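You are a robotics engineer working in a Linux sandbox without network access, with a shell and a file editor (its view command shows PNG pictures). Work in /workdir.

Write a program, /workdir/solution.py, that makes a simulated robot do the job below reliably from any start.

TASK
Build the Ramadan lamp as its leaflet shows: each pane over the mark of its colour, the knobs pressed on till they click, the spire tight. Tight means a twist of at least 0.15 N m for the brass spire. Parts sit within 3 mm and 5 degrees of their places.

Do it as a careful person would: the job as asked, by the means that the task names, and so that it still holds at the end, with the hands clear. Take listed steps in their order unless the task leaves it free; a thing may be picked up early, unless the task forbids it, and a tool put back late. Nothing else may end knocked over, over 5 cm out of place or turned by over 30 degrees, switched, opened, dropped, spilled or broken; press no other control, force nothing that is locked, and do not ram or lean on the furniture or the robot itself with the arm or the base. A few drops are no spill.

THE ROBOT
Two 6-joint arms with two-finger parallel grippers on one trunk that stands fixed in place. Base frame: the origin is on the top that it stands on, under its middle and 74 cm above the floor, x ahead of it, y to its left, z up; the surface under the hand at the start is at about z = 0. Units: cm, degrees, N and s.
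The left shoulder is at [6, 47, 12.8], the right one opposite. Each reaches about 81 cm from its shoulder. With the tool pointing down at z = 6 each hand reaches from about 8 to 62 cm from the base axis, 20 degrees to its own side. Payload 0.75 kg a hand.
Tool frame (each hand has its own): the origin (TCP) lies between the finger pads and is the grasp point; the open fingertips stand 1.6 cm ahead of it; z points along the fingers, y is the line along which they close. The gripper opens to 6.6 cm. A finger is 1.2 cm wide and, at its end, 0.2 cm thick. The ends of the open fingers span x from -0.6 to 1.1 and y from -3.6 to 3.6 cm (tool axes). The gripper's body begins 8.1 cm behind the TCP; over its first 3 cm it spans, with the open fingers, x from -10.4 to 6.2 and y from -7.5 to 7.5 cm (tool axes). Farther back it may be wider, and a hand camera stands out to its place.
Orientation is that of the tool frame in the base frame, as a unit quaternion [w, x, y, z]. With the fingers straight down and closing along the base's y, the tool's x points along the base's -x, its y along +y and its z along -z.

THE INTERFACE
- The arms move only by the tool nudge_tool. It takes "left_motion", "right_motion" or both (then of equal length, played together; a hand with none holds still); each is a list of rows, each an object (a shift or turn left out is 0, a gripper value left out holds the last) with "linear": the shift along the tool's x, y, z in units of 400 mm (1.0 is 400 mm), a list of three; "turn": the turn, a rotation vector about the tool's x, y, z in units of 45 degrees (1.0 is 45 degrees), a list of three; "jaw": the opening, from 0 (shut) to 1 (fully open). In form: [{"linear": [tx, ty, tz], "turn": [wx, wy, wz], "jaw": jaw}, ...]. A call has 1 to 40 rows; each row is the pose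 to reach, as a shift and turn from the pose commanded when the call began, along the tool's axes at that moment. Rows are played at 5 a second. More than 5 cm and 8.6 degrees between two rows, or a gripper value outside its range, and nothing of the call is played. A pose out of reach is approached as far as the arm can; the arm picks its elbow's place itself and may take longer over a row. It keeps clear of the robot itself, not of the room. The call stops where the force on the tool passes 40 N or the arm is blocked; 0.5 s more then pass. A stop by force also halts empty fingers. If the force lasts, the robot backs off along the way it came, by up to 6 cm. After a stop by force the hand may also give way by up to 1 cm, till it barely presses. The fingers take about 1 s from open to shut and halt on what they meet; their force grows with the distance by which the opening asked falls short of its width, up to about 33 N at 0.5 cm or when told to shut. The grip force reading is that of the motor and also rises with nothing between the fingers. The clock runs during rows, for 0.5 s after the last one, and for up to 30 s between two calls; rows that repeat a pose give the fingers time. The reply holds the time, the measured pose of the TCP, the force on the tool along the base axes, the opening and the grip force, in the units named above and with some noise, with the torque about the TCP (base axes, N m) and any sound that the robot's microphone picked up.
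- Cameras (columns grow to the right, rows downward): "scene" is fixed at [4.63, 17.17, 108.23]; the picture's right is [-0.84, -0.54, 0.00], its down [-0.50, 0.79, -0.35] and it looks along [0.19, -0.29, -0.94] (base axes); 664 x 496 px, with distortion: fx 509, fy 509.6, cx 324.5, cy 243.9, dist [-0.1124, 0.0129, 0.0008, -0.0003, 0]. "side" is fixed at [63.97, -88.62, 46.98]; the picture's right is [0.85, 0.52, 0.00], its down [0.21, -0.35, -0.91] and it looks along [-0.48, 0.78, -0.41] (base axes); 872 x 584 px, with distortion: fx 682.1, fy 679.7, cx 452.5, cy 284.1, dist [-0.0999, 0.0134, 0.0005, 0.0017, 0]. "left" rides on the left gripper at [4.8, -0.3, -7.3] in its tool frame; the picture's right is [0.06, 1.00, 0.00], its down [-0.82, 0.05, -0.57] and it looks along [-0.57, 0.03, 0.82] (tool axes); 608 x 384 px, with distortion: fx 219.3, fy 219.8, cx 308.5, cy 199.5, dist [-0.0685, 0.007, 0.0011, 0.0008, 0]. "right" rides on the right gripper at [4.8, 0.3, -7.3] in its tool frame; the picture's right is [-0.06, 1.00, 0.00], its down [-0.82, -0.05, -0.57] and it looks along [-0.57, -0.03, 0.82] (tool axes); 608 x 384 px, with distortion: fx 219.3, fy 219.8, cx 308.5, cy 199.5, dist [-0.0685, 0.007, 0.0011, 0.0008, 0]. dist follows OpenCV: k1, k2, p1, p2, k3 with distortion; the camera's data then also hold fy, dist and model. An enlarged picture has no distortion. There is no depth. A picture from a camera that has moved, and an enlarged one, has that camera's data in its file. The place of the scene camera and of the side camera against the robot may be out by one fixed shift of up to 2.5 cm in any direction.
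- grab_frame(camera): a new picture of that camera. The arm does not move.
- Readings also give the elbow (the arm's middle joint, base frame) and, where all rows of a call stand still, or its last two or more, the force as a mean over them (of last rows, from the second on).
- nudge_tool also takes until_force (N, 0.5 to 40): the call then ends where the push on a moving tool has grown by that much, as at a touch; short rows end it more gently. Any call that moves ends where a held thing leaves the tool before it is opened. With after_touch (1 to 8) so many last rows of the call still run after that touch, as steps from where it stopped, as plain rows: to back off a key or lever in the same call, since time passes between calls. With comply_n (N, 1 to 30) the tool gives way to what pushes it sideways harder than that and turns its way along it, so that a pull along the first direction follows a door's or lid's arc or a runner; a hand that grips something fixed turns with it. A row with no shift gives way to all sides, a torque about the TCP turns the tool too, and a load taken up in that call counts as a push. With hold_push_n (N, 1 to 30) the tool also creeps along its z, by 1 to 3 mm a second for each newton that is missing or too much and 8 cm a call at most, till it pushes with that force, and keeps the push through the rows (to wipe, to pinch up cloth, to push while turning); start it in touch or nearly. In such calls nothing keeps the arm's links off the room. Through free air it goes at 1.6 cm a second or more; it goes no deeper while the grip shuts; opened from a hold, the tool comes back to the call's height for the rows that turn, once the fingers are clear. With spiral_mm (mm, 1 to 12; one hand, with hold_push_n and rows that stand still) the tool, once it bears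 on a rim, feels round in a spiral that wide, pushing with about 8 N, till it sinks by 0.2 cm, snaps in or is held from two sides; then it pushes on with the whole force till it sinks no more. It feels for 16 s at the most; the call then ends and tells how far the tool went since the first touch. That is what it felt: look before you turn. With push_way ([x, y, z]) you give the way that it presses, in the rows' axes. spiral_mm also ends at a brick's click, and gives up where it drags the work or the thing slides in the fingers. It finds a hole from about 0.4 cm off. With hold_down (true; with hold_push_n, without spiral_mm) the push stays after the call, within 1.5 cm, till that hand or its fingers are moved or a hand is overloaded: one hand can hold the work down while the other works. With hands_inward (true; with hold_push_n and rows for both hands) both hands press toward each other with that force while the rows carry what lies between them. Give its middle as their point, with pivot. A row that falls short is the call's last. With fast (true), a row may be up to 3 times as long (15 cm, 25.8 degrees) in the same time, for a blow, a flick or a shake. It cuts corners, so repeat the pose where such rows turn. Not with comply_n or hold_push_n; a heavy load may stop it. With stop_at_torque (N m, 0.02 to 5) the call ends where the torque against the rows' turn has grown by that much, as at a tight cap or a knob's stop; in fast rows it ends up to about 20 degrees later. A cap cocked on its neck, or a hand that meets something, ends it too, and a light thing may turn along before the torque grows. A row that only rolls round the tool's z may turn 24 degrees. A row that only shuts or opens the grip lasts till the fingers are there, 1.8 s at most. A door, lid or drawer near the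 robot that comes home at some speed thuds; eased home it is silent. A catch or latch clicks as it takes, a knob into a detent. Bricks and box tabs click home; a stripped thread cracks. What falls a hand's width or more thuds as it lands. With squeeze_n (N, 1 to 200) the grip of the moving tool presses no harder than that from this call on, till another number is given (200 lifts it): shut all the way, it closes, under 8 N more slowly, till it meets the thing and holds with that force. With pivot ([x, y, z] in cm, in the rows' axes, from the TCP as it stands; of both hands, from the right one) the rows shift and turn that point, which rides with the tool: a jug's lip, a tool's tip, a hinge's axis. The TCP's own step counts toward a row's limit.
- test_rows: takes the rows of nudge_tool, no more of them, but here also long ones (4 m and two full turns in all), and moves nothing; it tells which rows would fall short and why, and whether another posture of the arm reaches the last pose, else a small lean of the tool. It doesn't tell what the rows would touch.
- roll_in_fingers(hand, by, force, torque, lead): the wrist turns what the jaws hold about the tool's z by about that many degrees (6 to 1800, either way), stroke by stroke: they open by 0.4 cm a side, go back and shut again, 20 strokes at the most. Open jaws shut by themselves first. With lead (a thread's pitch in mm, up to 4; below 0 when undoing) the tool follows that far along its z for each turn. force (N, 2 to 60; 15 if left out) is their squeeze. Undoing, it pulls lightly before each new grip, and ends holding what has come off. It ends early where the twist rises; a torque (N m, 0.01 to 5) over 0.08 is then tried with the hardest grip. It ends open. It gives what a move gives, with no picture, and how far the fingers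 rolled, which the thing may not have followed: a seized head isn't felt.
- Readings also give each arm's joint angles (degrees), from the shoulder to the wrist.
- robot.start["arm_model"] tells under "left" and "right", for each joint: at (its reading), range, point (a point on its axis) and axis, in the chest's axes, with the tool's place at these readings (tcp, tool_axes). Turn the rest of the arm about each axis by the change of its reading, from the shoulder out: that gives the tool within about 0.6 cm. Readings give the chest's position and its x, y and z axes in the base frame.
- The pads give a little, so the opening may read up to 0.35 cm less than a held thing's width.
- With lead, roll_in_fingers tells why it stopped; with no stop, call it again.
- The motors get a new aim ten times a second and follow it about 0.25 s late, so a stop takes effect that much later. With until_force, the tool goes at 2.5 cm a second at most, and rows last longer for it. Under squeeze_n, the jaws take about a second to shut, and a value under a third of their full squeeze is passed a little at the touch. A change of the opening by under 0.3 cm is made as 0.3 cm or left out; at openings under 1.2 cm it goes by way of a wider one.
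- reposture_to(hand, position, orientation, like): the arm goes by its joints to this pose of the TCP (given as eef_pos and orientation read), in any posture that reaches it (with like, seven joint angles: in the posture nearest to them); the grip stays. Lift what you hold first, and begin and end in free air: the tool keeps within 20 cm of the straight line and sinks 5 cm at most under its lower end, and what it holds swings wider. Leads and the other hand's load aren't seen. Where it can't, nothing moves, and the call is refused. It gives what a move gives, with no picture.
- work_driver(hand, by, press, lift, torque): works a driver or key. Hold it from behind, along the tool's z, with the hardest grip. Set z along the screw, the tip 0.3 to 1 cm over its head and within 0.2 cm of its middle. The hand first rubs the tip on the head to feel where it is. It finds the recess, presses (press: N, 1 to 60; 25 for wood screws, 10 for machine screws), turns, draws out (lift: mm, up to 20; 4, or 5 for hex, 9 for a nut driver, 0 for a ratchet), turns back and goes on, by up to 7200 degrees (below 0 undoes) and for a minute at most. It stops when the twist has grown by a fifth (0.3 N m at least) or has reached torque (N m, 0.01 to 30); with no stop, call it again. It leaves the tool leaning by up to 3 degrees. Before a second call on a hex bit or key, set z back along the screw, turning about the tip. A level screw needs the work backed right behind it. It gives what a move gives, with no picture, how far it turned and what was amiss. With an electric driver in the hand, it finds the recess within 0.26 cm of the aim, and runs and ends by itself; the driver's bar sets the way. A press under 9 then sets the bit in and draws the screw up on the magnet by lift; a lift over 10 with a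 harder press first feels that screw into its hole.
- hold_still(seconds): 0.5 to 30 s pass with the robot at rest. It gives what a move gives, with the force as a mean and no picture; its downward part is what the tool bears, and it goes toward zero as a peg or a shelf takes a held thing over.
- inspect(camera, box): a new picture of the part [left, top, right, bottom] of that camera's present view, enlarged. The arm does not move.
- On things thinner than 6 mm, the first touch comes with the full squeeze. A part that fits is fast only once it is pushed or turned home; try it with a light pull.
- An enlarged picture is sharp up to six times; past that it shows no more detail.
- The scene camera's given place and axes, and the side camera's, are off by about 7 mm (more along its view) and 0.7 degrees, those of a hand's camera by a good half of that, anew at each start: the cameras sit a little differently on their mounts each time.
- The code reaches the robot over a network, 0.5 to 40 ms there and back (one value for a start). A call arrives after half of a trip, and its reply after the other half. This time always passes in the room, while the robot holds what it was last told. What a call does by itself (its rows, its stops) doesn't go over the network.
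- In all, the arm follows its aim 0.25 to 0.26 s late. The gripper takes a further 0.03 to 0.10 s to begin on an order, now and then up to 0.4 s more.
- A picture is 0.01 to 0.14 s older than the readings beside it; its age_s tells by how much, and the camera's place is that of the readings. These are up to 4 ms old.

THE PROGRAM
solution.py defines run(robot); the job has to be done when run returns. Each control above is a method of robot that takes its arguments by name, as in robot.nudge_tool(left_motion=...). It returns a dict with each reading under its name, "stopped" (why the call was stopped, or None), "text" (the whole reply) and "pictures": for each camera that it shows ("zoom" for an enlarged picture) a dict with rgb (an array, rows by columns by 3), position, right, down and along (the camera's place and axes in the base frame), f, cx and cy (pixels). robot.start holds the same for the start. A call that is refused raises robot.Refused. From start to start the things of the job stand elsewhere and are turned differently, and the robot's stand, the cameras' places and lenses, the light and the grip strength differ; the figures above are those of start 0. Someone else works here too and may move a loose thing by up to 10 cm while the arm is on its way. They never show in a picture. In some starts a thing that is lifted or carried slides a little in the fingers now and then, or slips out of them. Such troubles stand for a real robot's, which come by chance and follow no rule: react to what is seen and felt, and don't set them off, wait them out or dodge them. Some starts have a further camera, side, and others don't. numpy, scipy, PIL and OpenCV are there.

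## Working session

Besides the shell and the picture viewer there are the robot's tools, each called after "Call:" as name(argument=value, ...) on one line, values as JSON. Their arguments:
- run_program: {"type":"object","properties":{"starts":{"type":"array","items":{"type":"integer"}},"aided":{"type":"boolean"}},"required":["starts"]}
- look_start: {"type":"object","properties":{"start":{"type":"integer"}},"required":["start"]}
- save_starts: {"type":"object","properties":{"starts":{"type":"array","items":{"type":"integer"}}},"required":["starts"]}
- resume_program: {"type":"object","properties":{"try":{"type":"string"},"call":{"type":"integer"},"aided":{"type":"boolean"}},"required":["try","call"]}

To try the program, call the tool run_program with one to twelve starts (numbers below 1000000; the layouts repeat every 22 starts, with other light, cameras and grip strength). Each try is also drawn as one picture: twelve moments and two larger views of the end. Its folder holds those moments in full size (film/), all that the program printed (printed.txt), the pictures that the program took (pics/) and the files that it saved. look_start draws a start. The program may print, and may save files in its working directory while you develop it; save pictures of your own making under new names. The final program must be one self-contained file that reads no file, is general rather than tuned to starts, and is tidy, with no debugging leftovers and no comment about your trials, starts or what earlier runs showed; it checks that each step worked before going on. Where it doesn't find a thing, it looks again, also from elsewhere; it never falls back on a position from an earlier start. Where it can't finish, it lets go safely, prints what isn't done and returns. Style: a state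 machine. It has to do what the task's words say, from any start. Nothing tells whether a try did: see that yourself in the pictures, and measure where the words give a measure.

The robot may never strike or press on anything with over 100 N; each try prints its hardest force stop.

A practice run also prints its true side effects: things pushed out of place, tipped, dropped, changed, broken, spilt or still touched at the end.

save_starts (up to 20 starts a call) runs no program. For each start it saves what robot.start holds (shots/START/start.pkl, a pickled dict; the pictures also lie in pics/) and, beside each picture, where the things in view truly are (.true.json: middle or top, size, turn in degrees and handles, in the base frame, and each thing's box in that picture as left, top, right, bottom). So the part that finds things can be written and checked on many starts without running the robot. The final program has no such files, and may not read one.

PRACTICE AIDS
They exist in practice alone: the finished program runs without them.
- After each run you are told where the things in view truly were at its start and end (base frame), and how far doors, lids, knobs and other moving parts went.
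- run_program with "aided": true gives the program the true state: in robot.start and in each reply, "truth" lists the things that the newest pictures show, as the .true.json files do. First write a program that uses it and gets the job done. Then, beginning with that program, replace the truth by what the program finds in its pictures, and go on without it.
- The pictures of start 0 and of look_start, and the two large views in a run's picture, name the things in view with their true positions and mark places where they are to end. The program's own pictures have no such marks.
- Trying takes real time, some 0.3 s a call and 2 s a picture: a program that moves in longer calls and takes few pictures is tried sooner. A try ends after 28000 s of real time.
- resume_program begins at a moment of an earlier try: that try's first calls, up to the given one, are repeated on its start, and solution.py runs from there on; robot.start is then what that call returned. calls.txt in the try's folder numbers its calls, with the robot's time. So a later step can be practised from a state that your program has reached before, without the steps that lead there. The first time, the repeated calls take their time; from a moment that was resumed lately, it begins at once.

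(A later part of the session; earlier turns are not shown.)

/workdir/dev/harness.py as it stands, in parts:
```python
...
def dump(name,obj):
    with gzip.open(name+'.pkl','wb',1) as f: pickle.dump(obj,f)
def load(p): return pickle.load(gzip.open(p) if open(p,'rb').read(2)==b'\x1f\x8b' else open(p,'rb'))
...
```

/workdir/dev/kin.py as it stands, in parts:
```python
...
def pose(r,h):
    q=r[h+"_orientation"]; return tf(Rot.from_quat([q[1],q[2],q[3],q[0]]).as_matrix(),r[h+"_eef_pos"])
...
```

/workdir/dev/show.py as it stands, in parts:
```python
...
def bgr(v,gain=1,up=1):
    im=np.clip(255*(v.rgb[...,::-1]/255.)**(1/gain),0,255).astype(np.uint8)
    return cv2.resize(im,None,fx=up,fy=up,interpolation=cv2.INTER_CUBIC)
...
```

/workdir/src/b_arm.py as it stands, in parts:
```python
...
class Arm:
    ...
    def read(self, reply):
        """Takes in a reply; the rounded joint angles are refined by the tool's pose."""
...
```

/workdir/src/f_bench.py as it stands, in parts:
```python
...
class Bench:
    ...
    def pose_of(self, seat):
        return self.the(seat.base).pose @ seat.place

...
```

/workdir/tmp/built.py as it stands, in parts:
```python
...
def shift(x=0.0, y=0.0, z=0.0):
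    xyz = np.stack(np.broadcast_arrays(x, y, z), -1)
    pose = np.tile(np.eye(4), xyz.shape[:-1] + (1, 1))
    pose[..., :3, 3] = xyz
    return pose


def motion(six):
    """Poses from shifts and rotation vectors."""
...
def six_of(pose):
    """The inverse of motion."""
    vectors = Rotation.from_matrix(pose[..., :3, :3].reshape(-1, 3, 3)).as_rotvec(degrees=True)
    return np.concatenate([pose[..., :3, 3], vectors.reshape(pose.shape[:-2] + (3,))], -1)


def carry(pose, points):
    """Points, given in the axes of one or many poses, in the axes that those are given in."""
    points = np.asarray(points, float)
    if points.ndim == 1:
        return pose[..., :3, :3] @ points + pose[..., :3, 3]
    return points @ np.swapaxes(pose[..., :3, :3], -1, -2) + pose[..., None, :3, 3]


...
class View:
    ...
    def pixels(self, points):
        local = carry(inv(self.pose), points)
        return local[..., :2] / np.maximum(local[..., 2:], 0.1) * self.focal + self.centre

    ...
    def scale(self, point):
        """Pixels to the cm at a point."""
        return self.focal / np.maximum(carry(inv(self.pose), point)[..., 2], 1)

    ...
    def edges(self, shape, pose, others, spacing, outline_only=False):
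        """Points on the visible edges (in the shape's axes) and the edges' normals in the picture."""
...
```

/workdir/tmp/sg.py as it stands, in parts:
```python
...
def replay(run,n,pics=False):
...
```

```bash
cd /workdir; cat src/e2_things.py; cat tmp/pn.py tmp/pn2.py tmp/sg.py tmp/pv.py
```

```text
from e_room import *

# ------------------------------------------------------------------------------------------ things


class Rest:
    """One way in which a shape lies on a flat top."""

    def __init__(self, shape, level, tipped=np.eye(4), yaws=(0, 0)):
        """level is the height at which it is looked for, yaws the range of turns that look different."""
        corners = carry(tipped, shape.corners)
        self.pose = shift(*-carry(tipped, shape.middle)[:2], -corners[:, 2].min()) @ tipped
        self.shape, self.level = shape, level
        step = min(20, np.degrees(0.5 / shape.radius))
        self.yaws = np.linspace(*yaws, int(np.ptp(yaws) / step) + 1, endpoint=False)
        self.few_yaws = np.linspace(*yaws, int(np.ptp(yaws) / 61) + 1, endpoint=False)

    def stencil(self, yaw):
        """Weights for the map's cells: positive within the shape, negative round it."""
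        points = carry(turn(Z, yaw) @ self.pose, self.shape.skin(0.14))
        half = int(norm(points[:, :2]).max() / CELL) + 7
        inside = np.zeros((2 * half + 1,) * 2, np.float32)
        inside[tuple(np.round(points[points[:, 2] > self.level - 0.1, :2].T / CELL).astype(int) + half)] = 1
        ring = cv2.dilate(inside, disc(1.0)) - cv2.dilate(inside, disc(0.2))
        return inside / inside.sum() - ring / ring.sum()


@dataclass(eq=False)
class Grip:
    pose: np.ndarray  # of the tool in the part's axes
    width: float
    opening: float
    cost: float
    final: bool  # whether the part may be fitted in this grip


def grips(point, depth, width, tilts, axes=(np.eye(4),), plays=(1.3, 0.6), cost=0.0, final=180):
    """Grips that close along the y of the axes and lean about it, the fingertips reaching depth past the point."""
    return [Grip(shift(*point) @ base @ turn(Y, 180 + tilt) @ shift(-PAD[0], 0, depth - PAD[2]), width, width + play,
                 cost + (play < 1), abs(tilt) <= final) for base in axes for tilt in tilts for play in plays]


def fan(widest, step):
    return np.arange(-widest, widest + 1, step)


@dataclass(eq=False)
class Kind:
    name: str
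    shape: Shape
    colour: str
    rests: list
    twins: np.ndarray = None  # the turns that leave it as it was
    grips: list = None
    count: int = 1


@dataclass(eq=False)
class Thing:
    kind: Kind
    pose: np.ndarray
    setbacks: int = 0
    rest: np.ndarray = None  # its pose when it was last picked up

    @property
    def middle(self):
        return carry(self.pose, self.kind.shape.middle)

    @property
    def support(self):
        """The height of its lowest point."""
        return carry(self.pose, self.kind.shape.corners)[:, 2].min()

    @property
    def body(self):
        return self.kind.shape, self.pose


def kind_of(name, shape, colour, rests, *more, **options):
    return Kind(name, shape, colour, [Rest(shape, *rest) for rest in rests], *more, **options)


UPRIGHT, LYING = np.eye(4), turn(Y, 90)
ROUND, SIXFOLD, TWOFOLD = (turn(Z, np.arange(0, 360, step)) for step in (15, 60, 180))
PANE_RESTS = [(8.4, UPRIGHT, (0, 180)), (0.2, turn(X, 90), (0, 180))]
KNOB_TIP = (0, 0, 2.4)
KNOB_PRESSES = [Grip(shift(*KNOB_TIP) @ turn(Y, 180 + tilt) @ shift(-flank), 0, 0, 0, True)  # with a flank of the shut fingers
                for tilt, flank in ((63, -0.79), (-69, 1.27))]
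PANE_GRIPS = grips((0, 0, 7.9), 1.0, 0.3, fan(30, 10), plays=[1.8])

leaflet = kind_of("leaflet", LEAFLET, "white", [(0, UPRIGHT, (-20, 20))])
frame = kind_of("frame", FRAME, "brass", [(2.0, UPRIGHT, (0, 60))])
rack = kind_of("rack", RACK, "wood or glass", [(1.1, UPRIGHT, (0, 180))])
board = kind_of("board", BOARD, "wood", [(1.1, UPRIGHT, (0, 180))])
candle = kind_of("candle", CANDLE, "white", [(6.3,), (1.5, LYING, (0, 360))], ROUND,
                 grips((0, 0, 6), 0.9, 3, fan(75, 15)))
red_pane = kind_of("red pane", PANE, "red", PANE_RESTS, TWOFOLD, PANE_GRIPS, count=3)
green_pane = kind_of("green pane", PANE, "green", PANE_RESTS, TWOFOLD, PANE_GRIPS, count=3)
collar = kind_of("collar", COLLAR, "brass", [(0.5, UPRIGHT, (0, 60))], SIXFOLD,
                 grips((0, 5.65, 0.55), 0.35, 2.5, fan(20, 10), TWOFOLD))
knob = kind_of("knob", KNOB, "brass", [(0.65, LYING, (0, 360)), (1.1,)], ROUND,
               grips((0, 0, 1.0), 0.38, 1.3, fan(120, 15), final=75)
               + grips((0, 0, 1.2), 0.42, 2.4, fan(20, 20), turn(X, [90, -90]), cost=2, final=-1)
               + grips((0, 0, 0.75), 0.38, 1.55, [-110, -90, -70, 70, 90, 110], turn(X, [30, -30]), [1.3, 0.7], 3, -1), count=6)
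dome = kind_of("dome", DOME, "brass", [(2.0, UPRIGHT, (0, 60)), (4.5, turn(Y, 114.6) @ turn(Z, 30), (0, 360))], SIXFOLD,
               grips((0, 0, 6.45), 0.6, 2.2, fan(70, 10), turn(Z, [0, 15, 30, 45]), plays=[1.5]))
blue_bead = kind_of("blue bead", BLUE_BEAD, "blue", [(1.1,), (1.5, LYING, (0, 360))], ROUND,
                    grips((0, 0, 1.1), 0.55, 3, fan(90, 15)))
white_bead = kind_of("white bead", WHITE_BEAD, "white", [(0.8,), (1.1, LYING, (0, 360))], ROUND,
                     grips((0, 0, 0.8), 0.42, 2.2, fan(90, 15)))
spire = kind_of("spire", SPIRE, "brass", [(1.25, LYING, (0, 360)), (1.1, turn(Y, 112.5), (0, 360)), (1.0,)], ROUND,
                grips((0, 0, 0.76), 0.48, 2.5, np.outer([1, -1], [18, 34, 38, 52, 56, 72, 90, 112]).ravel(), final=-1)
                + grips((0, 0, 0.76), 0.35, 2.5, [0]))
FITTINGS = leaflet, board, rack
KINDS = leaflet, frame, collar, dome, board, rack, red_pane, green_pane, candle, spire, blue_bead, white_bead, knob


@dataclass(eq=False)
class Seat:
    """The place of a part on the part that guides it."""
    kind: Kind
    base: Kind
    place: np.ndarray
    entry: float  # how far above its place the part meets its guide
    clear: float = 0.0  # and how far above it things that stand beside its way
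    thing: Thing = None  # the part that sits there
    fast: bool = False  # whether it has been pressed or screwed on, if it has to be
    done: bool = False

    @property
    def hover(self):
        """How far above its place the part is lined up."""
        return max(self.entry, self.clear) + 0.7


def seats_of_lamp(pane_kinds):
    """The leaflet's steps in their order; within a step the order is free."""
    return [[Seat(candle, frame, shift(z=DECK), 1.26)],
            [Seat(kind, frame, side @ shift(0, PANE_PLANE, DECK), POST_TOP - DECK, PIN_TOP - DECK)
             for kind, side in zip(pane_kinds, SIXFOLD)],
            [Seat(collar, frame, shift(z=POST_TOP), PIN_TOP - POST_TOP)],
            [Seat(knob, frame, corner @ shift(PIN_CIRCLE, 0, POST_TOP + 1), 0.9) for corner in SIXFOLD],
            [Seat(dome, collar, shift(z=0.3), 0.7, 2.0)],
            [Seat(blue_bead, dome, shift(z=7.2), 4.5)],
            [Seat(white_bead, dome, shift(z=9.4), 2.3)],
            [Seat(spire, dome, shift(z=11), 0.7)]]
from lv import *
rows=[]
vec=lambda s:np.array([float(v) for v in s.split()])
for d in sorted(sum([glob.glob('/workdir/runs/%s*'%a) for a in sys.argv[1:]],[])):
    run=d.split('/')[-1]; L=open(d+'/log.txt').read().split('\n'); R=None; cur=None; off=None
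    for l in L:
        m=re.match(r'(\d+) \d+s state (\w+)',l)
        if m:
            R=None
            if m.group(2)=='deliver':
                try: M=load(f'{d}/c{m.group(1)}.pkl')[0]
                except Exception: continue
                if M.move and M.move.seat and M.move.thing.kind.shape is PANE:
                    R=M.bench.pose_of(M.move.seat)[:3,:3]; tool=M.bench.pose_of(M.move.seat)@M.move.goal@M.move.grip.pose; info=(M.move.arm.side[0],round(180-lean(tool)),round(heading(R[:,1])),M.move.arm.solve(shift(z=9)@tool).round())
        if R is None: continue
        m=re.match(r'(\d+) \d+s over \[(.*?)\] \[(.*?)\]',l)
        if m: cur=dict(run=run,n=int(m.group(1)),over=R.T@vec(m.group(2)),fo=R.T@vec(m.group(3)),info=info); rows.append(cur)
        m=re.match(r'(\d+) \d+s (in|home) (\S+) \[(.*?)\] \[(.*?)\]',l)
        if m and cur: cur[m.group(2)]=R.T@vec(m.group(4)); cur['f'+m.group(2)]=R.T@vec(m.group(5))
dump('panes',rows)
ok=[r for r in rows if 'in' in r]; bad=[r for r in rows if 'in' not in r and 'home' in r]
print(len(ok),len(bad))
for k in ('over','in','home'): print(k,np.percentile([r[k] for r in ok],[0,5,25,50,75,95,100],axis=0).T.ravel())
for r in bad: print(r['run'][1:3],r['run'][9:],r['n'],*r['info'][:3],r['over'],r['home'],r['fhome'].round())
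from lv import *
rows=load('panes.pkl'); n=0
for r in rows:
    if 'in' in r:
        if n>1: print(r['run'],r['n'],'after',n,*r['info'],'over',r['over'],'in',r['in'],'home',r['home'])
        n=0
    elif r['over'][2]<10: n+=1
"""replays knob sights offline: sg.py run [calls]"""
from lv import *
import i_skills,a_geometry
def replay(run,n,pics=False):
    m=machine(run,n); b=m.bench; mv=m.move; arm=mv.arm; other=b.other(arm)
    if arm.held is None: return
    vs=[view(run,k,b,width=w,side=a.side) for k,(a,w) in zip([int(l.split()[0]) for l in open(f'/workdir/runs/{run}/calls.txt') if 'inspect' in l and int(l.split()[0])<=n][-4:],[(arm,arm.width)]*2+[(other,6.6)]*2)]
    if any(v is None for v in vs): return
    arm.q,other.q,other.width=vs[0].q,vs[2].q,6.6
    it=iter(vs); i_skills.photograph=lambda *a:next(it)
    got=[]; a_geometry.LISTENERS[:]=[lambda *a,**k:got.append((a,k))]
    try: line_up(b,mv,[arm,other]); e=''
    except Setback as t: e=str(t); mv.place=None
    a,k=got[-1]
    if pics:
        class R: pass
        R.n=n; R.t=0; noter(R,1)(*a,**k)
    return a,(six_of(inv(mv.goal)@inv(mv.place)@arm.tool@arm.grip) if mv.place is not None else e)
if __name__=='__main__':
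  run=sys.argv[1]; L=open(f'/workdir/runs/{run}/log.txt').read().split('\n')
  for i,l in enumerate(L):
    k=re.match(r'(\d+) \d+s sight knob',l)
    if not k or len(re.findall(r'\d/\d',l))<6 or (sys.argv[2:] and k.group(1) not in sys.argv[2:]): continue
    r=replay(run,int(k.group(1)),bool(sys.argv[2:]))
    if r is None or ' off ' not in L[i+1] and 'made out' not in L[i+1]: continue
    old=re.findall(r'(\d\.\d\d)/(\d+)',l)
    f=lambda s:re.sub(r'(?<!\d)0\.(?=\d)','.',re.sub(r'\s+',' ',s))
    print(k.group(1),f('OLD '+' '.join(L[i+1].split('[')[-1].split()[:3])+' '+' '.join(a for a,_ in old[:4])+' NEW '+str(r[1][:3] if not isinstance(r[1],str) else r[1])+' '+' '.join(r[0][-1].split()[:6])),flush=True)
from lv import *
import sg,a_geometry,i_skills
def crop(run,n,k=0,z=6,w=45,h=110):
    got=[]
    orig=i_skills.note
    i_skills.note=lambda *a,**kw:got.append(kw) or orig(*a,**kw)
    sg.replay(run,n); i_skills.note=orig
    S=got[-1]['sightings']; s=S[k]; v=s.view
    c=v.pixels(carry(s.pose,(0,0,0.5))).round().astype(int); x0,y0=max(c[0]-w,0),max(c[1]-h,0)
    im=cv2.resize(bgr(v)[y0:c[1]+h//2,x0:c[0]+w],None,fx=z,fy=z,interpolation=cv2.INTER_CUBIC); raw=im.copy()
    for t in S:
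        if t.view is v:
            p,_=v.edges(t.shape,t.pose,t.others,3); px=(v.pixels(carry(t.pose,p))-(x0,y0)+.5)*z
            for q in px: cv2.circle(im,tuple(q.round().astype(int)),1,(255,0,255) if t is s else (255,255,0),-1)
    print('scale',v.scale(carry(s.pose,(0,0,0))),'cam in pane',carry(inv(s.pose),v.pose[:3,3]))
    return np.hstack([raw,im])
ims=[crop(a.split(':')[0],int(a.split(':')[1])) for a in sys.argv[1:]]
H=min(i.shape[0] for i in ims); cv2.imwrite('m.jpg',np.hstack([i[:H] for i in ims]))
```

```bash
cd /workdir/tmp; cat lv.py lg.py ed.py; python lg.py 041_start25 330 1150 'sight|off|over|home|SETB|move|width|at grip|seated| in ' 230 | head -120
```

```text
import sys,json; sys.path.insert(0,'/workdir/dev')
from drive import *
from show import bgr,dots,mont
byref()
def machine(run,n=None):
    ns=sorted(int(re.search(r'c(\d+)\.pkl',p).group(1)) for p in glob.glob(f'/workdir/runs/{run}/c[0-9]*.pkl'))
    k=ns[-1] if n is None else max([m for m in ns if m<=n] or ns[:1])
    m=load(f'/workdir/runs/{run}/c{k}.pkl')[0]
    for a in m.bench.arms: a.__dict__.setdefault('sore',[])
    return m
def view(run,n,b,width=6.6,side=None):
    files=sorted(int(os.path.basename(f).split('_')[0]) for f in glob.glob(f'/workdir/runs/{run}/pics/*_zoom.json'))
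    calls=[int(l.split()[0]) for l in open(f'/workdir/runs/{run}/calls.txt') if 'inspect' in l][-len(files):]
    n=files[calls.index(n)]
    p=json.load(open(f'/workdir/runs/{run}/pics/{n:03d}_zoom.json')); p['rgb']=cv2.imread(f'/workdir/runs/{run}/pics/{n:03d}_zoom.png')[...,::-1].copy()
    best=None
    for a in b.arms:
        if side and a.side!=side: continue
        w=a.width; a.width=width; v=View(a,p); a.width=w
        if np.isfinite(v.q).all() and (best is None or norm(v.pose[:3,3]-a.shoulder[:3,3])<norm(best.pose[:3,3]-best.arm.shoulder[:3,3])): best=v
    return best
"""lg.py RUN [from] [to] [regex]: condensed log"""
import sys,re,glob
for d in sorted(glob.glob('/workdir/runs/%s'%sys.argv[1]) or glob.glob('/workdir/runs/%s*'%sys.argv[1])):
    lo,hi=(int(sys.argv[2]) if len(sys.argv)>2 else 0),(int(sys.argv[3]) if len(sys.argv)>3 else 10**9)
    pat=sys.argv[4] if len(sys.argv)>4 else ''
    print('==',d.split('/')[-1]); n=0
    for l in open(d+'/log.txt'):
        m=re.match(r'\s*\[?(\d+)',l); n=int(m.group(1)) if m else n
        if lo<=n<=hi and re.search(pat,l):
            l=re.sub(r'^(\d+) \d+s',r'\1',l.strip()); l=re.sub(r'\s+',' ',l).replace('[ ','[').replace(' ]',']').replace('0.','.').replace('-. ','0 ').replace(' . ',' 0 ') if 0 else re.sub(r'(?<!\d)0\.(?=\d)','.',re.sub(r'\s+',' ',l).replace('[ ','[').replace(' ]',']'))
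            print(l[:int(sys.argv[5]) if len(sys.argv)>5 else 200])
def sub(p,a,b,n=1):
    p='/workdir/'+p; s=open(p).read(); assert s.count(a)>=1,(p,a); open(p,'w').write(s.replace(a,b) if n==0 else s.replace(a,b,n))
== 041_start25
330 sight red pane [.17 .14 -.08 .15 -.17 .37] base [.02 -0. .05] [-.03 .02 -.05] .85/107 .65/197 .86/937 .81/975 .81/616 .82/1158
330 off [-.17 .19 11.6 -.18 -.09 -.38]
348 over [.02 .14 9.1] [2.8 -10.3 3.2]
353 in .1 [-.05 .05 8.49] [3.2 -11.2 3.]
376 home .74 [.06 -.14 .03] [0. 2.2 12.4]
382 sight red pane [.05 -.01 -.11 -.47 4.57 -.04] base [-.02 -0. .06] [.03 -0. -.06] .90/78 .72/20 .79/681 .84/988 .82/720 .81/837
382 off [-.65 .1 .16 .43 4.48 .15]
418 sight red pane [-.09 -.01 .09 .37 -4.36 -.07] base [.03 -.01 .06] [-0. .05 -.08] .85/107 .69/199 .85/955 .84/1070 .81/608 .81/1093
418 off [.56 -.09 11.33 -.14 -4.01 -.33]
426 sight red pane [.03 -.07 .07 .04 .14 -.34] base [.02 -.02 .06] [.01 .05 -.06] .87/107 .59/198 .85/1012 .83/1050 .81/636 .83/1150
426 off [.04 .06 11.9 -.12 -.27 .69]
446 over [-.04 .01 9.22] [1.9 -3.2 2.9]
452 in .08 [.01 -.04 8.53] [.3 -2. 2.3]
475 home .68 [.04 -.13 .01] [-.1 -1. 16.6]
481 sight red pane [-.03 .04 .14 -.3 -1.99 .12] base [-0. -0. .05] [.01 0. -.06] .86/81 .75/19 .82/632 .85/952 .78/732 .81/836
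481 off [.4 .01 -.11 -.06 -2.35 -.04]
489 sight red pane [-.43 .08 .05 .33 .17 -0.] base [0. .01 .07] [.01 -.02 -.08] .90/88 .75/101 .82/799 .81/1135 .77/892 .80/1002
489 seated [-.43 .09 -.02 .27 .14 -.05] .82
489 state tick_off
494 move left 0 0 seat
513 at grip -.02 [-.01 .06 -.04] [.2 0. 1.2]
514 width .2
[520] T held red pane off [.04 .14 .01] tilt 0
521 sight red pane [-.14 -.04 .27 -.08 -2.87 -.68] base [-0. -.01 0.] [-0. 0. 0.] .78/96 .83/890 .82/896
529 sight red pane [.16 -.09 .08 .17 .27 -.12] base [-0. -0. .03] [0. -.04 -.04] .87/107 .63/217 .83/925 .84/940 .67/80 .80/1058
529 off [-.25 .02 11.53 .03 .22 -.09]
549 over [-.03 .09 9.24] [.9 -1.6 3.5]
555 in .08 [.01 0. 8.46] [.1 -.7 3.6]
577 home .39 [.05 -.1 .05] [.3 .4 14.7]
583 sight red pane [0. -.09 .03 .87 -1.82 -.28] base [-.02 0. .02] [-.02 -.05 -.05] .85/87 .64/32 .81/588 .84/830 .75/858 .80/1055
583 off [.2 -.08 .02 -.64 -1.79 .41]
591 sight red pane [.1 .09 -0. .33 .54 -.1] base [-0. -0. .01] [-.03 -.04 -.03] .75/86 .79/68 .84/724 .80/1056 .74/917 .78/1096
591 seated [.1 .09 -.01 .3 .58 -.15] .77
591 state tick_off
596 move left 0 0 seat
616 at grip -.08 [-0. .04 -.1] [-1.4 1.2 .2]
617 width .2
[622] T held green pane off [.05 .11 -0.] tilt 1
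623 sight green pane [-.11 .02 .8 -.07 -1.75 -.36] base [-.01 .01 .05] [0. -0. 0.] .90/86 .87/894 .83/900
631 sight green pane [.41 -.24 .07 .4 .38 .42] base [.01 0. .05] [-.01 -.04 -.07] .70/81 .68/214 .84/904 .80/932 .68/79 .78/1019
631 off [-.43 -.08 11.61 -.36 .33 -.01]
650 over [0. -.01 9.07] [1.6 -4. 3.3]
654 home .53 [0. -.13 9.] [1.4 -5.2 13.]
660 sight green pane [.04 -.02 -.05 -.56 .4 -.03] base [-.01 -0. .03] [-0. -.02 -.04] .84/124 .74/211 .83/859 .85/927 .70/226 .80/1036
660 off [-.03 .05 9.07 .74 .11 -.04]
686 over [.08 .01 9.18] [1.9 -6.7 3.2]
691 home .65 [.07 -.03 9.09] [.8 -5.4 9.4]
697 sight green pane [-.02 -0. -.01 -.02 .26 -.07] base [-.01 -.01 .04] [-0. -.02 -.07] .81/130 .72/210 .82/907 .81/931 .71/213 .80/1030
697 off [-.22 .03 9.12 .13 0. .16]
717 over [-.01 .01 9.14] [1. -8.1 2.1]
722 home .71 [-.03 -.02 9.1] [1.2 -6.2 8.4]
728 sight green pane [.01 .02 -.04 -.02 -.03 .03] base [.01 -.01 .01] [-.03 -.01 -.06] .82/129 .73/211 .81/922 .83/937 .71/209 .80/1026
728 off [-.28 -.06 9.33 -.02 -.43 .16]
747 over [-.02 .05 9.22] [-.3 -2.7 2.4]
751 home .47 [-.01 -.03 9.1] [.2 -2.2 13.9]
757 sight green pane [-.03 -.02 .03 .04 .35 0.] base [-0. -.01 .02] [-0. -.02 -.03] .84/132 .78/210 .80/873 .84/945 .73/238 .82/1037
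757 off [0. -.01 9.06 -.21 -.01 -.03]
783 over [-.03 .05 9.21] [.7 -8. 2.4]
789 home .71 [-.01 -.08 9.02] [1.6 -5.6 8.]
795 sight green pane [.03 -.02 -.06 -.02 -.29 .03] base [-.01 .02 .02] [0. -.05 -.04] .84/128 .74/210 .81/917 .83/948 .69/218 .81/1027
795 off [-.23 -.08 9.12 -.02 -.44 .21]
816 over [.06 .02 9.18] [1. -8.9 3.1]
821 home .66 [.03 -.05 9.09] [.8 -6.5 7.8]
827 sight green pane [-.01 .02 -.05 -0. .04 -.05] base [0. 0. .03] [-.01 -.03 -.05] .81/129 .78/212 .81/923 .83/951 .71/220 .79/1026
827 off [-.2 -.03 9.14 0. -.2 -.19]
846 over [.01 .06 9.09] [1.7 -7.9 3.9]
851 home .77 [.03 -0. 9.11] [.4 -6. 9.]
857 sight green pane [-.04 -.02 -.02 .01 .15 .05] base [-0. -.01 .03] [-.01 -.02 -.04] .81/129 .75/212 .82/930 .83/950 .69/215 .80/1027
857 off [-.24 -.04 9.27 .14 -.29 -0.]
864 SETBACK the green pane does not go in
864 state recover
864 move on True
869 sight green pane [-.07 .26 .57 -.01 -1.04 -.62] base [-.02 -.01 .02] [0. 0. 0.] .86/88 .82/913 .83/918
877 sight green pane [.02 -.02 .04 -0. -.07 .05] base [-.02 -0. .03] [0. 0. -.04] .78/122 .68/208 .80/921 .82/933 .66/208 .73/807
877 off [-.11 -.03 11.48 .02 .45 -.1]
896 over [.07 -.02 9.08] [.7 -.1 1.3]
900 home .56 [.04 -.12 9.04] [1. -3.1 12.3]
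906 sight green pane [.08 0. -.02 -0. .39 -.2] base [-.02 .01 .04] [.02 -.04 -.09] .83/131 .79/206 .84/857 .82/961 .73/344 .76/783
906 off [-.02 .02 9.05 .22 -.03 .02]
933 over [.06 .05 9.19] [1.6 -7.9 2.5]
938 home .6 [.17 -.04 9.05] [.8 -6.2 8.9]
944 sight green pane [-.01 .02 -.03 -.01 -.04 .04] base [-0. .01 .04] [-0. -.05 -.05] .81/131 .75/205 .83/894 .82/928 .71/303 .76/757
944 off [-.22 .12 9.1 .14 -0. .04]
969 over [.1 -0. 9.22] [.5 .7 .2]
974 home .57 [.13 -.09 9.03] [.5 -3.3 15.7]
980 sight green pane [-.03 -.01 .04 -.04 .22 .06] base [-.01 -.01 .01] [-.01 -0. -.04] .83/133 .77/200 .83/863 .85/945 .72/316 .74/751
980 off [-0. .11 9.04 .27 .01 -.19]
1005 over [.06 .05 9.07] [1.5 -6.6 2.]
1010 home .73 [.08 -.03 9.04] [1.2 -5.4 9.6]
1016 sight green pane [.01 -.02 -.04 .06 .29 -.03] base [-0. -0. .02] [-.02 -.01 -.04] .79/127 .75/202 .81/895 .82/936 .74/294 .74/723
1016 off [-.28 .01 9.07 .1 .27 .04]
1042 over [.03 -.04 9.19] [1.8 -8.2 2.9]
1048 home .74 [.02 -.07 9.04] [.3 -4.4 9.8]
1054 sight green pane [.02 -.01 -.04 -.02 .35 .05] base [-.02 .01 .03] [-.01 -.02 -.04] .83/130 .76/204 .83/922 .84/981 .71/289 .75/738
1054 off [-.22 -.01 9.2 .26 -.06 -.04]
1073 over [.03 .04 9.22] [2.4 -8. 2.6]
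1079 home .73 [.05 .02 9.05] [2.4 -5.7 8.1]
1085 sight green pane [.03 .02 0. .04 .1 -.08] base [-0. .02 .01] [-.02 -.03 -.02] .84/127 .73/193 .83/961 .84/989 .74/287 .75/736
1085 off [-.37 -.02 9.07 0. .13 .28]
1107 over [0. .1 9.16] [.2 -2.6 2.5]
1111 home .48 [.07 -.08 9.04] [.3 -1.9 13.6]
1117 sight green pane [-.01 -.04 .01 .05 .05 -.01] base [-.02 -.02 .02] [.01 -0. -.04] .82/125 .76/204 .84/845 .82/951 .74/320 .73/740
1117 off [.04 .04 9.03 .08 -.23 -.11]
1124 SETBACK the green pane does not go in
1124 state recover
1124 move on True
1129 sight green pane [-.08 0. .04 .05 -.88 .37] base [.01 -.01 .04] [0. -0. -0.] .73/81 .81/917 .82/936
1137 sight green pane [-.01 -0. -.04 -.33 .1 -.28] base [-.01 -.03 .05] [.03 -0. -.07] .77/133 .71/205 .83/909 .83/931 .72/196 .77/743
1137 off [-.08 .03 11.59 .28 .58 .55]
```

```bash
cd /workdir/tmp; cat > pn3.py <<'E'
from lv import *
rows=[]
vec=lambda s:np.array([float(v) for v in s.split()])
for d in sorted(sum([glob.glob('/workdir/runs/%s*'%a) for a in sys.argv[1:]],[])):
    run=d.split('/')[-1]; L=open(d+'/log.txt').read().split('\n'); R=None; cur=None
    for l in L:
        m=re.match(r'(\d+) \d+s state (\w+)',l)
        if m:
            R=None
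            if m.group(2)=='deliver':
                try: M=load(f'{d}/c{m.group(1)}.pkl')[0]
                except Exception: continue
                if M.move and M.move.seat and M.move.thing.kind.shape is PANE:
                    tool=M.bench.pose_of(M.move.seat)@M.move.goal@M.move.grip.pose; R=tool[:3,:3]; G=M.move.arm.grip.copy(); G0=inv(M.move.grip.pose); side=M.move.arm.side[0]; one=None
                    rad=np.sign(R[:,1]@M.bench.pose_of(M.move.seat)[:3,1])
        if R is None: continue
        m=re.match(r'(\d+) \d+s sight \w+ pane \[(.*?)\]',l)
        if m:
            A=shift(*PAD-(0,0,0.6)); N=A@motion(vec(m.group(2)))@inv(A)@G
            if len(re.findall(r'\d/\d',l))>=6: G=N
            else: one=N
        m=re.match(r'(\d+) \d+s over \[(.*?)\] \[(.*?)\]',l)
        if m:
            A=shift(*PAD-(0,0,0.6))
            cur=dict(run=run,n=int(m.group(1)),side=side,rad=rad,over=R.T@vec(m.group(2)),pad=six_of(inv(A)@G@inv(G0)@A),foot=G[:3,3]-G0[:3,3],one=one[:3,3]-G0[:3,3],ok=False); rows.append(cur)
        m=re.match(r'(\d+) \d+s in ',l)
        if m and cur: cur['ok']=True
dump('panes3',rows)
last=None
for r in rows:
    key=r['run']+r['side']
    if key!=last: print('\n'+r['run'][1:3],r['run'][9:],r['side'],end=': '); last=key
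    print('%s%+.2f/%+.2f(%+.2f)'%('' if r['ok'] else 'X',r['pad'][1],r['foot'][1],r['over'][1]),end=' ')
E
python pn3.py 041 040 | sed 's/0\././g'
```

```text
40 1 l: -.07/-.08(+.02) -.11/-.12(+.03) X-.04/-.07(+.13) -.01/-.05(+.05) -.11/-.11(+.04) -.09/-.10(-.05) +.04/+.02(-.06) 
40 10 l: +.13/+.08(-.05) X+.12/+.01(-.02) +.13/+.10(+.09) +.14/+.05(+.09) +.08/+.03(-.12) +.08/+.12(+.02) -.01/-.08(+.01) +.06/-.00(+.04) 
40 11 l: -.08/-.11(+.13) -.06/-.01(+.15) +.03/+.10(-.02) X+.19/+.11(-.01) -.10/-.11(-.01) -.03/-.02(+.05) +.01/+.01(+.01) 
40 3 l: X-.41/-.49(-.08) X-.37/-.46(+.01) -.10/-.16(-.04) -.00/-.02(-.07) -.12/-.15(+.00) -.10/-.13(+.02) X+.31/+.39(+.03) X+.30/+.40(+.01) X+.30/+.38(-.01) X+.30/+.34(-.09) X+.31/+.42(+.01) X+.34/+.48(+.09) X+.08/+.11(-.06) X+.02/-.01(+.04) -.03/-.07(+.08) -.11/-.10(-.01) 
40 4 l: -.00/-.01(+.03) +.09/+.09(+.05) -.16/-.13(+.09) +.17/+.15(+.15) +.06/+.04(+.04) +.12/+.09(-.04) 
40 5 l: -.02/-.03(-.16) -.16/-.19(+.07) X-.20/-.25(+.05) -.22/-.24(+.06) X-.27/-.32(+.03) -.25/-.27(+.07) -.08/-.09(+.01) -.09/-.10(-.09) X-.16/-.15(-.07) -.15/-.14(-.02) +.13/+.13(-.09) 
40 7 l: -.01/+.01(+.01) +.06/+.07(-.11) +.01/+.06(+.04) +.03/+.02(-.04) +.04/+.07(-.04) -.05/-.05(+.14) 
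40 9 l: -.14/-.16(+.00) X+.20/+.24(-.01) X+.24/+.30(-.00) X+.27/+.33(+.01) -.09/+.00(-.00) X+.06/+.15(-.17) +.04/+.12(-.04) -.15/-.14(-.13) -.05/-.04(+.09) -.04/-.03(+.07) 
41 22 l: +.13/+.09(-.02) -.05/-.07(-.02) -.32/-.12(+.04) +.10/+.10(+.09) -.04/-.06(-.09) -.03/-.03(-.07) +.09/+.09(+.00) 
41 23 l: X-.36/-.40(-.01) X-.37/-.40(-.03) X-.35/-.37(-.05) X-.35/-.37(-.04) X-.36/-.39(-.06) X-.33/-.33(+.05) X-.33/-.35(-.04) X-.02/-.05(-.05) X+.28/+.24(+.10) +.28/+.26(+.08) +.11/+.16(+.07) -.17/-.17(-.01) -.03/+.04(+.03) -.16/-.17(+.05) +.10/+.08(-.08) 
41 24 l: X-.03/-.03(-.20) -.07/-.12(+.06) +.08/+.07(+.01) +.14/+.16(+.09) -.05/-.04(+.01) -.08/-.05(+.02) +.08/+.08(-.02) -.12/-.15(+.00) 
41 25 l: -.00/-.00(-.02) +.14/+.12(+.13) +.05/+.04(-.01) -.09/-.11(-.09) X-.24/-.29(-.00) X-.26/-.24(+.08) X-.26/-.24(-.01) X-.24/-.21(-.02) X-.26/-.24(-.03) X-.28/-.26(+.06) X-.26/-.24(+.01) X-.02/-.02(+.03) X-.02/-.02(+.02) X+.00/+.00(+.06) X-.01/-.00(+.03) X-.03/-.03(-.01) X-.04/-.04(-.01) X-.02/-.02(-.03) +.00/+.04(+.01) X-.03/-.00(-.01) X-.05/-.06(-.12) +.01/+.01(-.10) +.12/+.18(+.05) -.12/-.09(-.01) 
41 26 l: -.18/-.21(+.02) -.01/-.01(+.05) X-.06/-.16(-.08) +.01/-.03(+.06) X-.01/-.03(+.05) -.02/-.01(+.05) -.22/-.27(-.05) +.01/+.03(-.03) -.18/-.15(-.03) +.10/+.08(-.02) 
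41 6 l: X-.00/+.04(-.21) +.01/+.04(+.02) +.07/+.09(+.04) X+.27/+.30(+.06) -.01/+.02(-.01) X+.26/+.27(-.04) -.02/+.00(-.01) X+.05/+.07(-.02) +.02/+.02(+.09) -.02/-.02(-.00) 
41 7 l: +.06/+.06(+.04) +.06/+.09(-.07) X+.08/+.10(+.05) +.09/+.14(+.02) +.08/+.07(+.01) +.05/+.04(+.00) +.02/-.02(+.09) +.10/+.11(-.02) -.00/+.02(+.02) 
41 8 l: -.00/-.02(+.01) -.03/-.01(+.02) X+.02/+.10(-.01) +.03/+.10(+.03) -.05/-.05(-.08) -.04/-.06(-.02) -.03/-.03(+.00) +.03/-.00(+.06) 
```

```bash
cd /workdir/tmp; python lg.py 041_start25 1120 1330 'sight|off|over|home|SETB|move|width|at grip|seated| in ' 200 | head -50; ls ../runs/041_start25/n09* ../runs/041_start25/n10*; cat ../dev/drive.py
```

```text
== 041_start25
1124 SETBACK the green pane does not go in
1124 state recover
1124 move on True
1129 sight green pane [-.08 0. .04 .05 -.88 .37] base [.01 -.01 .04] [0. -0. -0.] .73/81 .81/917 .82/936
1137 sight green pane [-.01 -0. -.04 -.33 .1 -.28] base [-.01 -.03 .05] [.03 -0. -.07] .77/133 .71/205 .83/909 .83/931 .72/196 .77/743
1137 off [-.08 .03 11.59 .28 .58 .55]
1159 over [.04 -0. 9.17] [2. -7.1 2.7]
1165 in .11 [-.19 .05 8.42] [.8 -5.4 2.6]
1187 home .3 [-.3 .04 -.08] [-.1 2.1 14.3]
1193 sight green pane [.02 -.03 -.07 .07 2.02 -.13] base [-.01 -.02 .04] [.01 -.03 -.06] .73/81 .51/31 .84/497 .89/766 .76/537 .74/644
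1193 off [-.35 -.32 .03 -.36 1.8 -.08]
1241 over [.02 -.02 9.19] [.8 2.2 .9]
1245 home .45 [.06 -.14 9.04] [1.3 -.3 13.3]
1251 sight green pane [.02 -.02 .08 .4 -1.26 .5] base [-.03 -.02 .02] [.02 -.02 -.05] .80/124 .68/188 .84/821 .83/943 .74/310 .74/708
1251 off [.31 .02 8.98 -.22 -1.53 -.26]
1280 over [-.09 -.04 9.08] [0. -1.6 6.3]
1284 home .57 [-.08 -.08 9.05] [.6 -1.3 13.7]
1290 sight green pane [-.01 .06 .06 -.13 -.16 .14] base [-.01 -.03 .03] [.01 -.03 -.05] .80/133 .75/199 .81/860 .82/980 .76/300 .75/706
1290 off [.08 -.04 8.98 .07 -.61 -.02]
1317 over [-.07 .1 9.13] [2.2 -8.8 2.2]
1322 in .14 [-.11 .1 8.52] [.7 -8.2 1.7]
../runs/041_start25/n0906.jpg
../runs/041_start25/n0944.jpg
../runs/041_start25/n0980.jpg
../runs/041_start25/n1016.jpg
../runs/041_start25/n1054.jpg
../runs/041_start25/n1085.jpg
"""dev runner: logs, checkpoints (cN.pkl = (machine, state name)), resume"""
from harness import *
import harness,a_geometry,j_machine
from j_machine import *
def go(robot,resume=None,stop=None,prepare=None,pics=True):
    byref(); robot=Proxy(robot); show=noter(robot,pics)
    def listen(*a,machine=None,**k):
        show(*a,**k)
        if machine is not None:
            if a[1] in('choose','deliver','fasten','recover','search','find_lamp'):
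                t=machine.trouble; machine.trouble=None; dump('c%d'%robot.n,(machine,a[1],type(t).__name__,str(t),getattr(t,'thing',None))); machine.trouble=t
            if stop and stop(machine,a[1]): raise StopIteration
    a_geometry.LISTENERS.append(listen)
    if resume:
        robot.n=int(re.search(r'c(\d+)\.pkl',resume).group(1)); C=load('/workdir/runs/'+resume)
        if prepare: m,state=prepare(C)
        else:
            m,state=C[:2]
            m.trouble=Lost(C[4]) if C[2]=='Lost' else Dropped(C[3]) if C[2]=='Dropped' else Setback(C[3])
        revive(m.bench,robot)
    else: m,state=Builder(robot),'take_bearings'
    known=[]; slid={}
    def on_truth(truth,quiet=False):
        for t in truth:
            c=np.array(t['centre']); name=t['name'].split()[-1]; word=' '.join(t['name'].split()[-2:])
            held=[a for a in m.bench.arms if a.held and name in a.held.kind.name and norm(carry(a.tool@a.grip,a.held.kind.shape.middle)-c)<2.0]
            if held:
                a=held[0]; e=carry(inv(a.tool),c)
                if id(a.held) not in slid or norm(e-slid[id(a.held)])>.17: log('   [%d] T held'%robot.n,word,'off',e-carry(a.grip,a.held.kind.shape.middle),'tilt',t.get('tilt')); slid[id(a.held)]=e
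            elif not any(n==t['name'] and norm(c-p)<.25 for n,p in known):
                known.append((t['name'],c))
                if not quiet: log('   [%d] T'%robot.n,word,c,t.get('yaw'),t.get('tilt'))
    robot.on_truth=on_truth; on_truth(robot.start.get('truth',[]),True)
    try: m.run(getattr(m,state),robot.Refused)
    except StopIteration: pass
    log('END cpu %.0f'%time.process_time(),'MB',__import__('resource').getrusage(0).ru_maxrss//1024)
```

```bash
cd /workdir/tmp; cat > pv2.py <<'E'
from lv import *
import sg,a_geometry,i_skills
def crop(run,n,k,z,w,h):
    got=[]
    orig=i_skills.note
    i_skills.note=lambda *a,**kw:got.append(kw) or orig(*a,**kw)
    sg.replay(run,n); i_skills.note=orig
    S=got[-1]['sightings']; s=S[k]; v=s.view
    c=v.pixels(carry(s.pose,(0,0,0.))).round().astype(int); x0,y0=max(c[0]-w,0),max(c[1]-h,0)
    im=cv2.resize(bgr(v)[y0:y0+2*h,x0:x0+2*w],None,fx=z,fy=z,interpolation=cv2.INTER_CUBIC); raw=im.copy()
    for t in S:
        if t.view is v:
            p,_=v.edges(t.shape,t.pose,t.others,3); px=(v.pixels(carry(t.pose,p))-(x0,y0)+.5)*z
            for q in px: cv2.circle(im,tuple(q.round().astype(int)),1,(255,0,255) if t is s else (255,255,0),-1)
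    print('scale',v.scale(carry(s.pose,(0,0,0))),'cam in pane',carry(inv(s.pose),v.pose[:3,3]))
    return raw,im
run,n=sys.argv[1],int(sys.argv[2])
a=crop(run,n,0,5,60,70); b=crop(run,n,1,5,100,70)
r=[np.hstack([a[i][:min(len(a[i]),len(b[i]))],b[i][:min(len(a[i]),len(b[i]))]]) for i in (0,1)]
cv2.imwrite('m.jpg',np.vstack(r))
E
python pv2.py 041_start25 980
```

```text
scale 20.67722813507584 cam in pane [-4.27  0.15 15.67]
scale 25.387831891432164 cam in pane [10.58 17.03 10.71]
```

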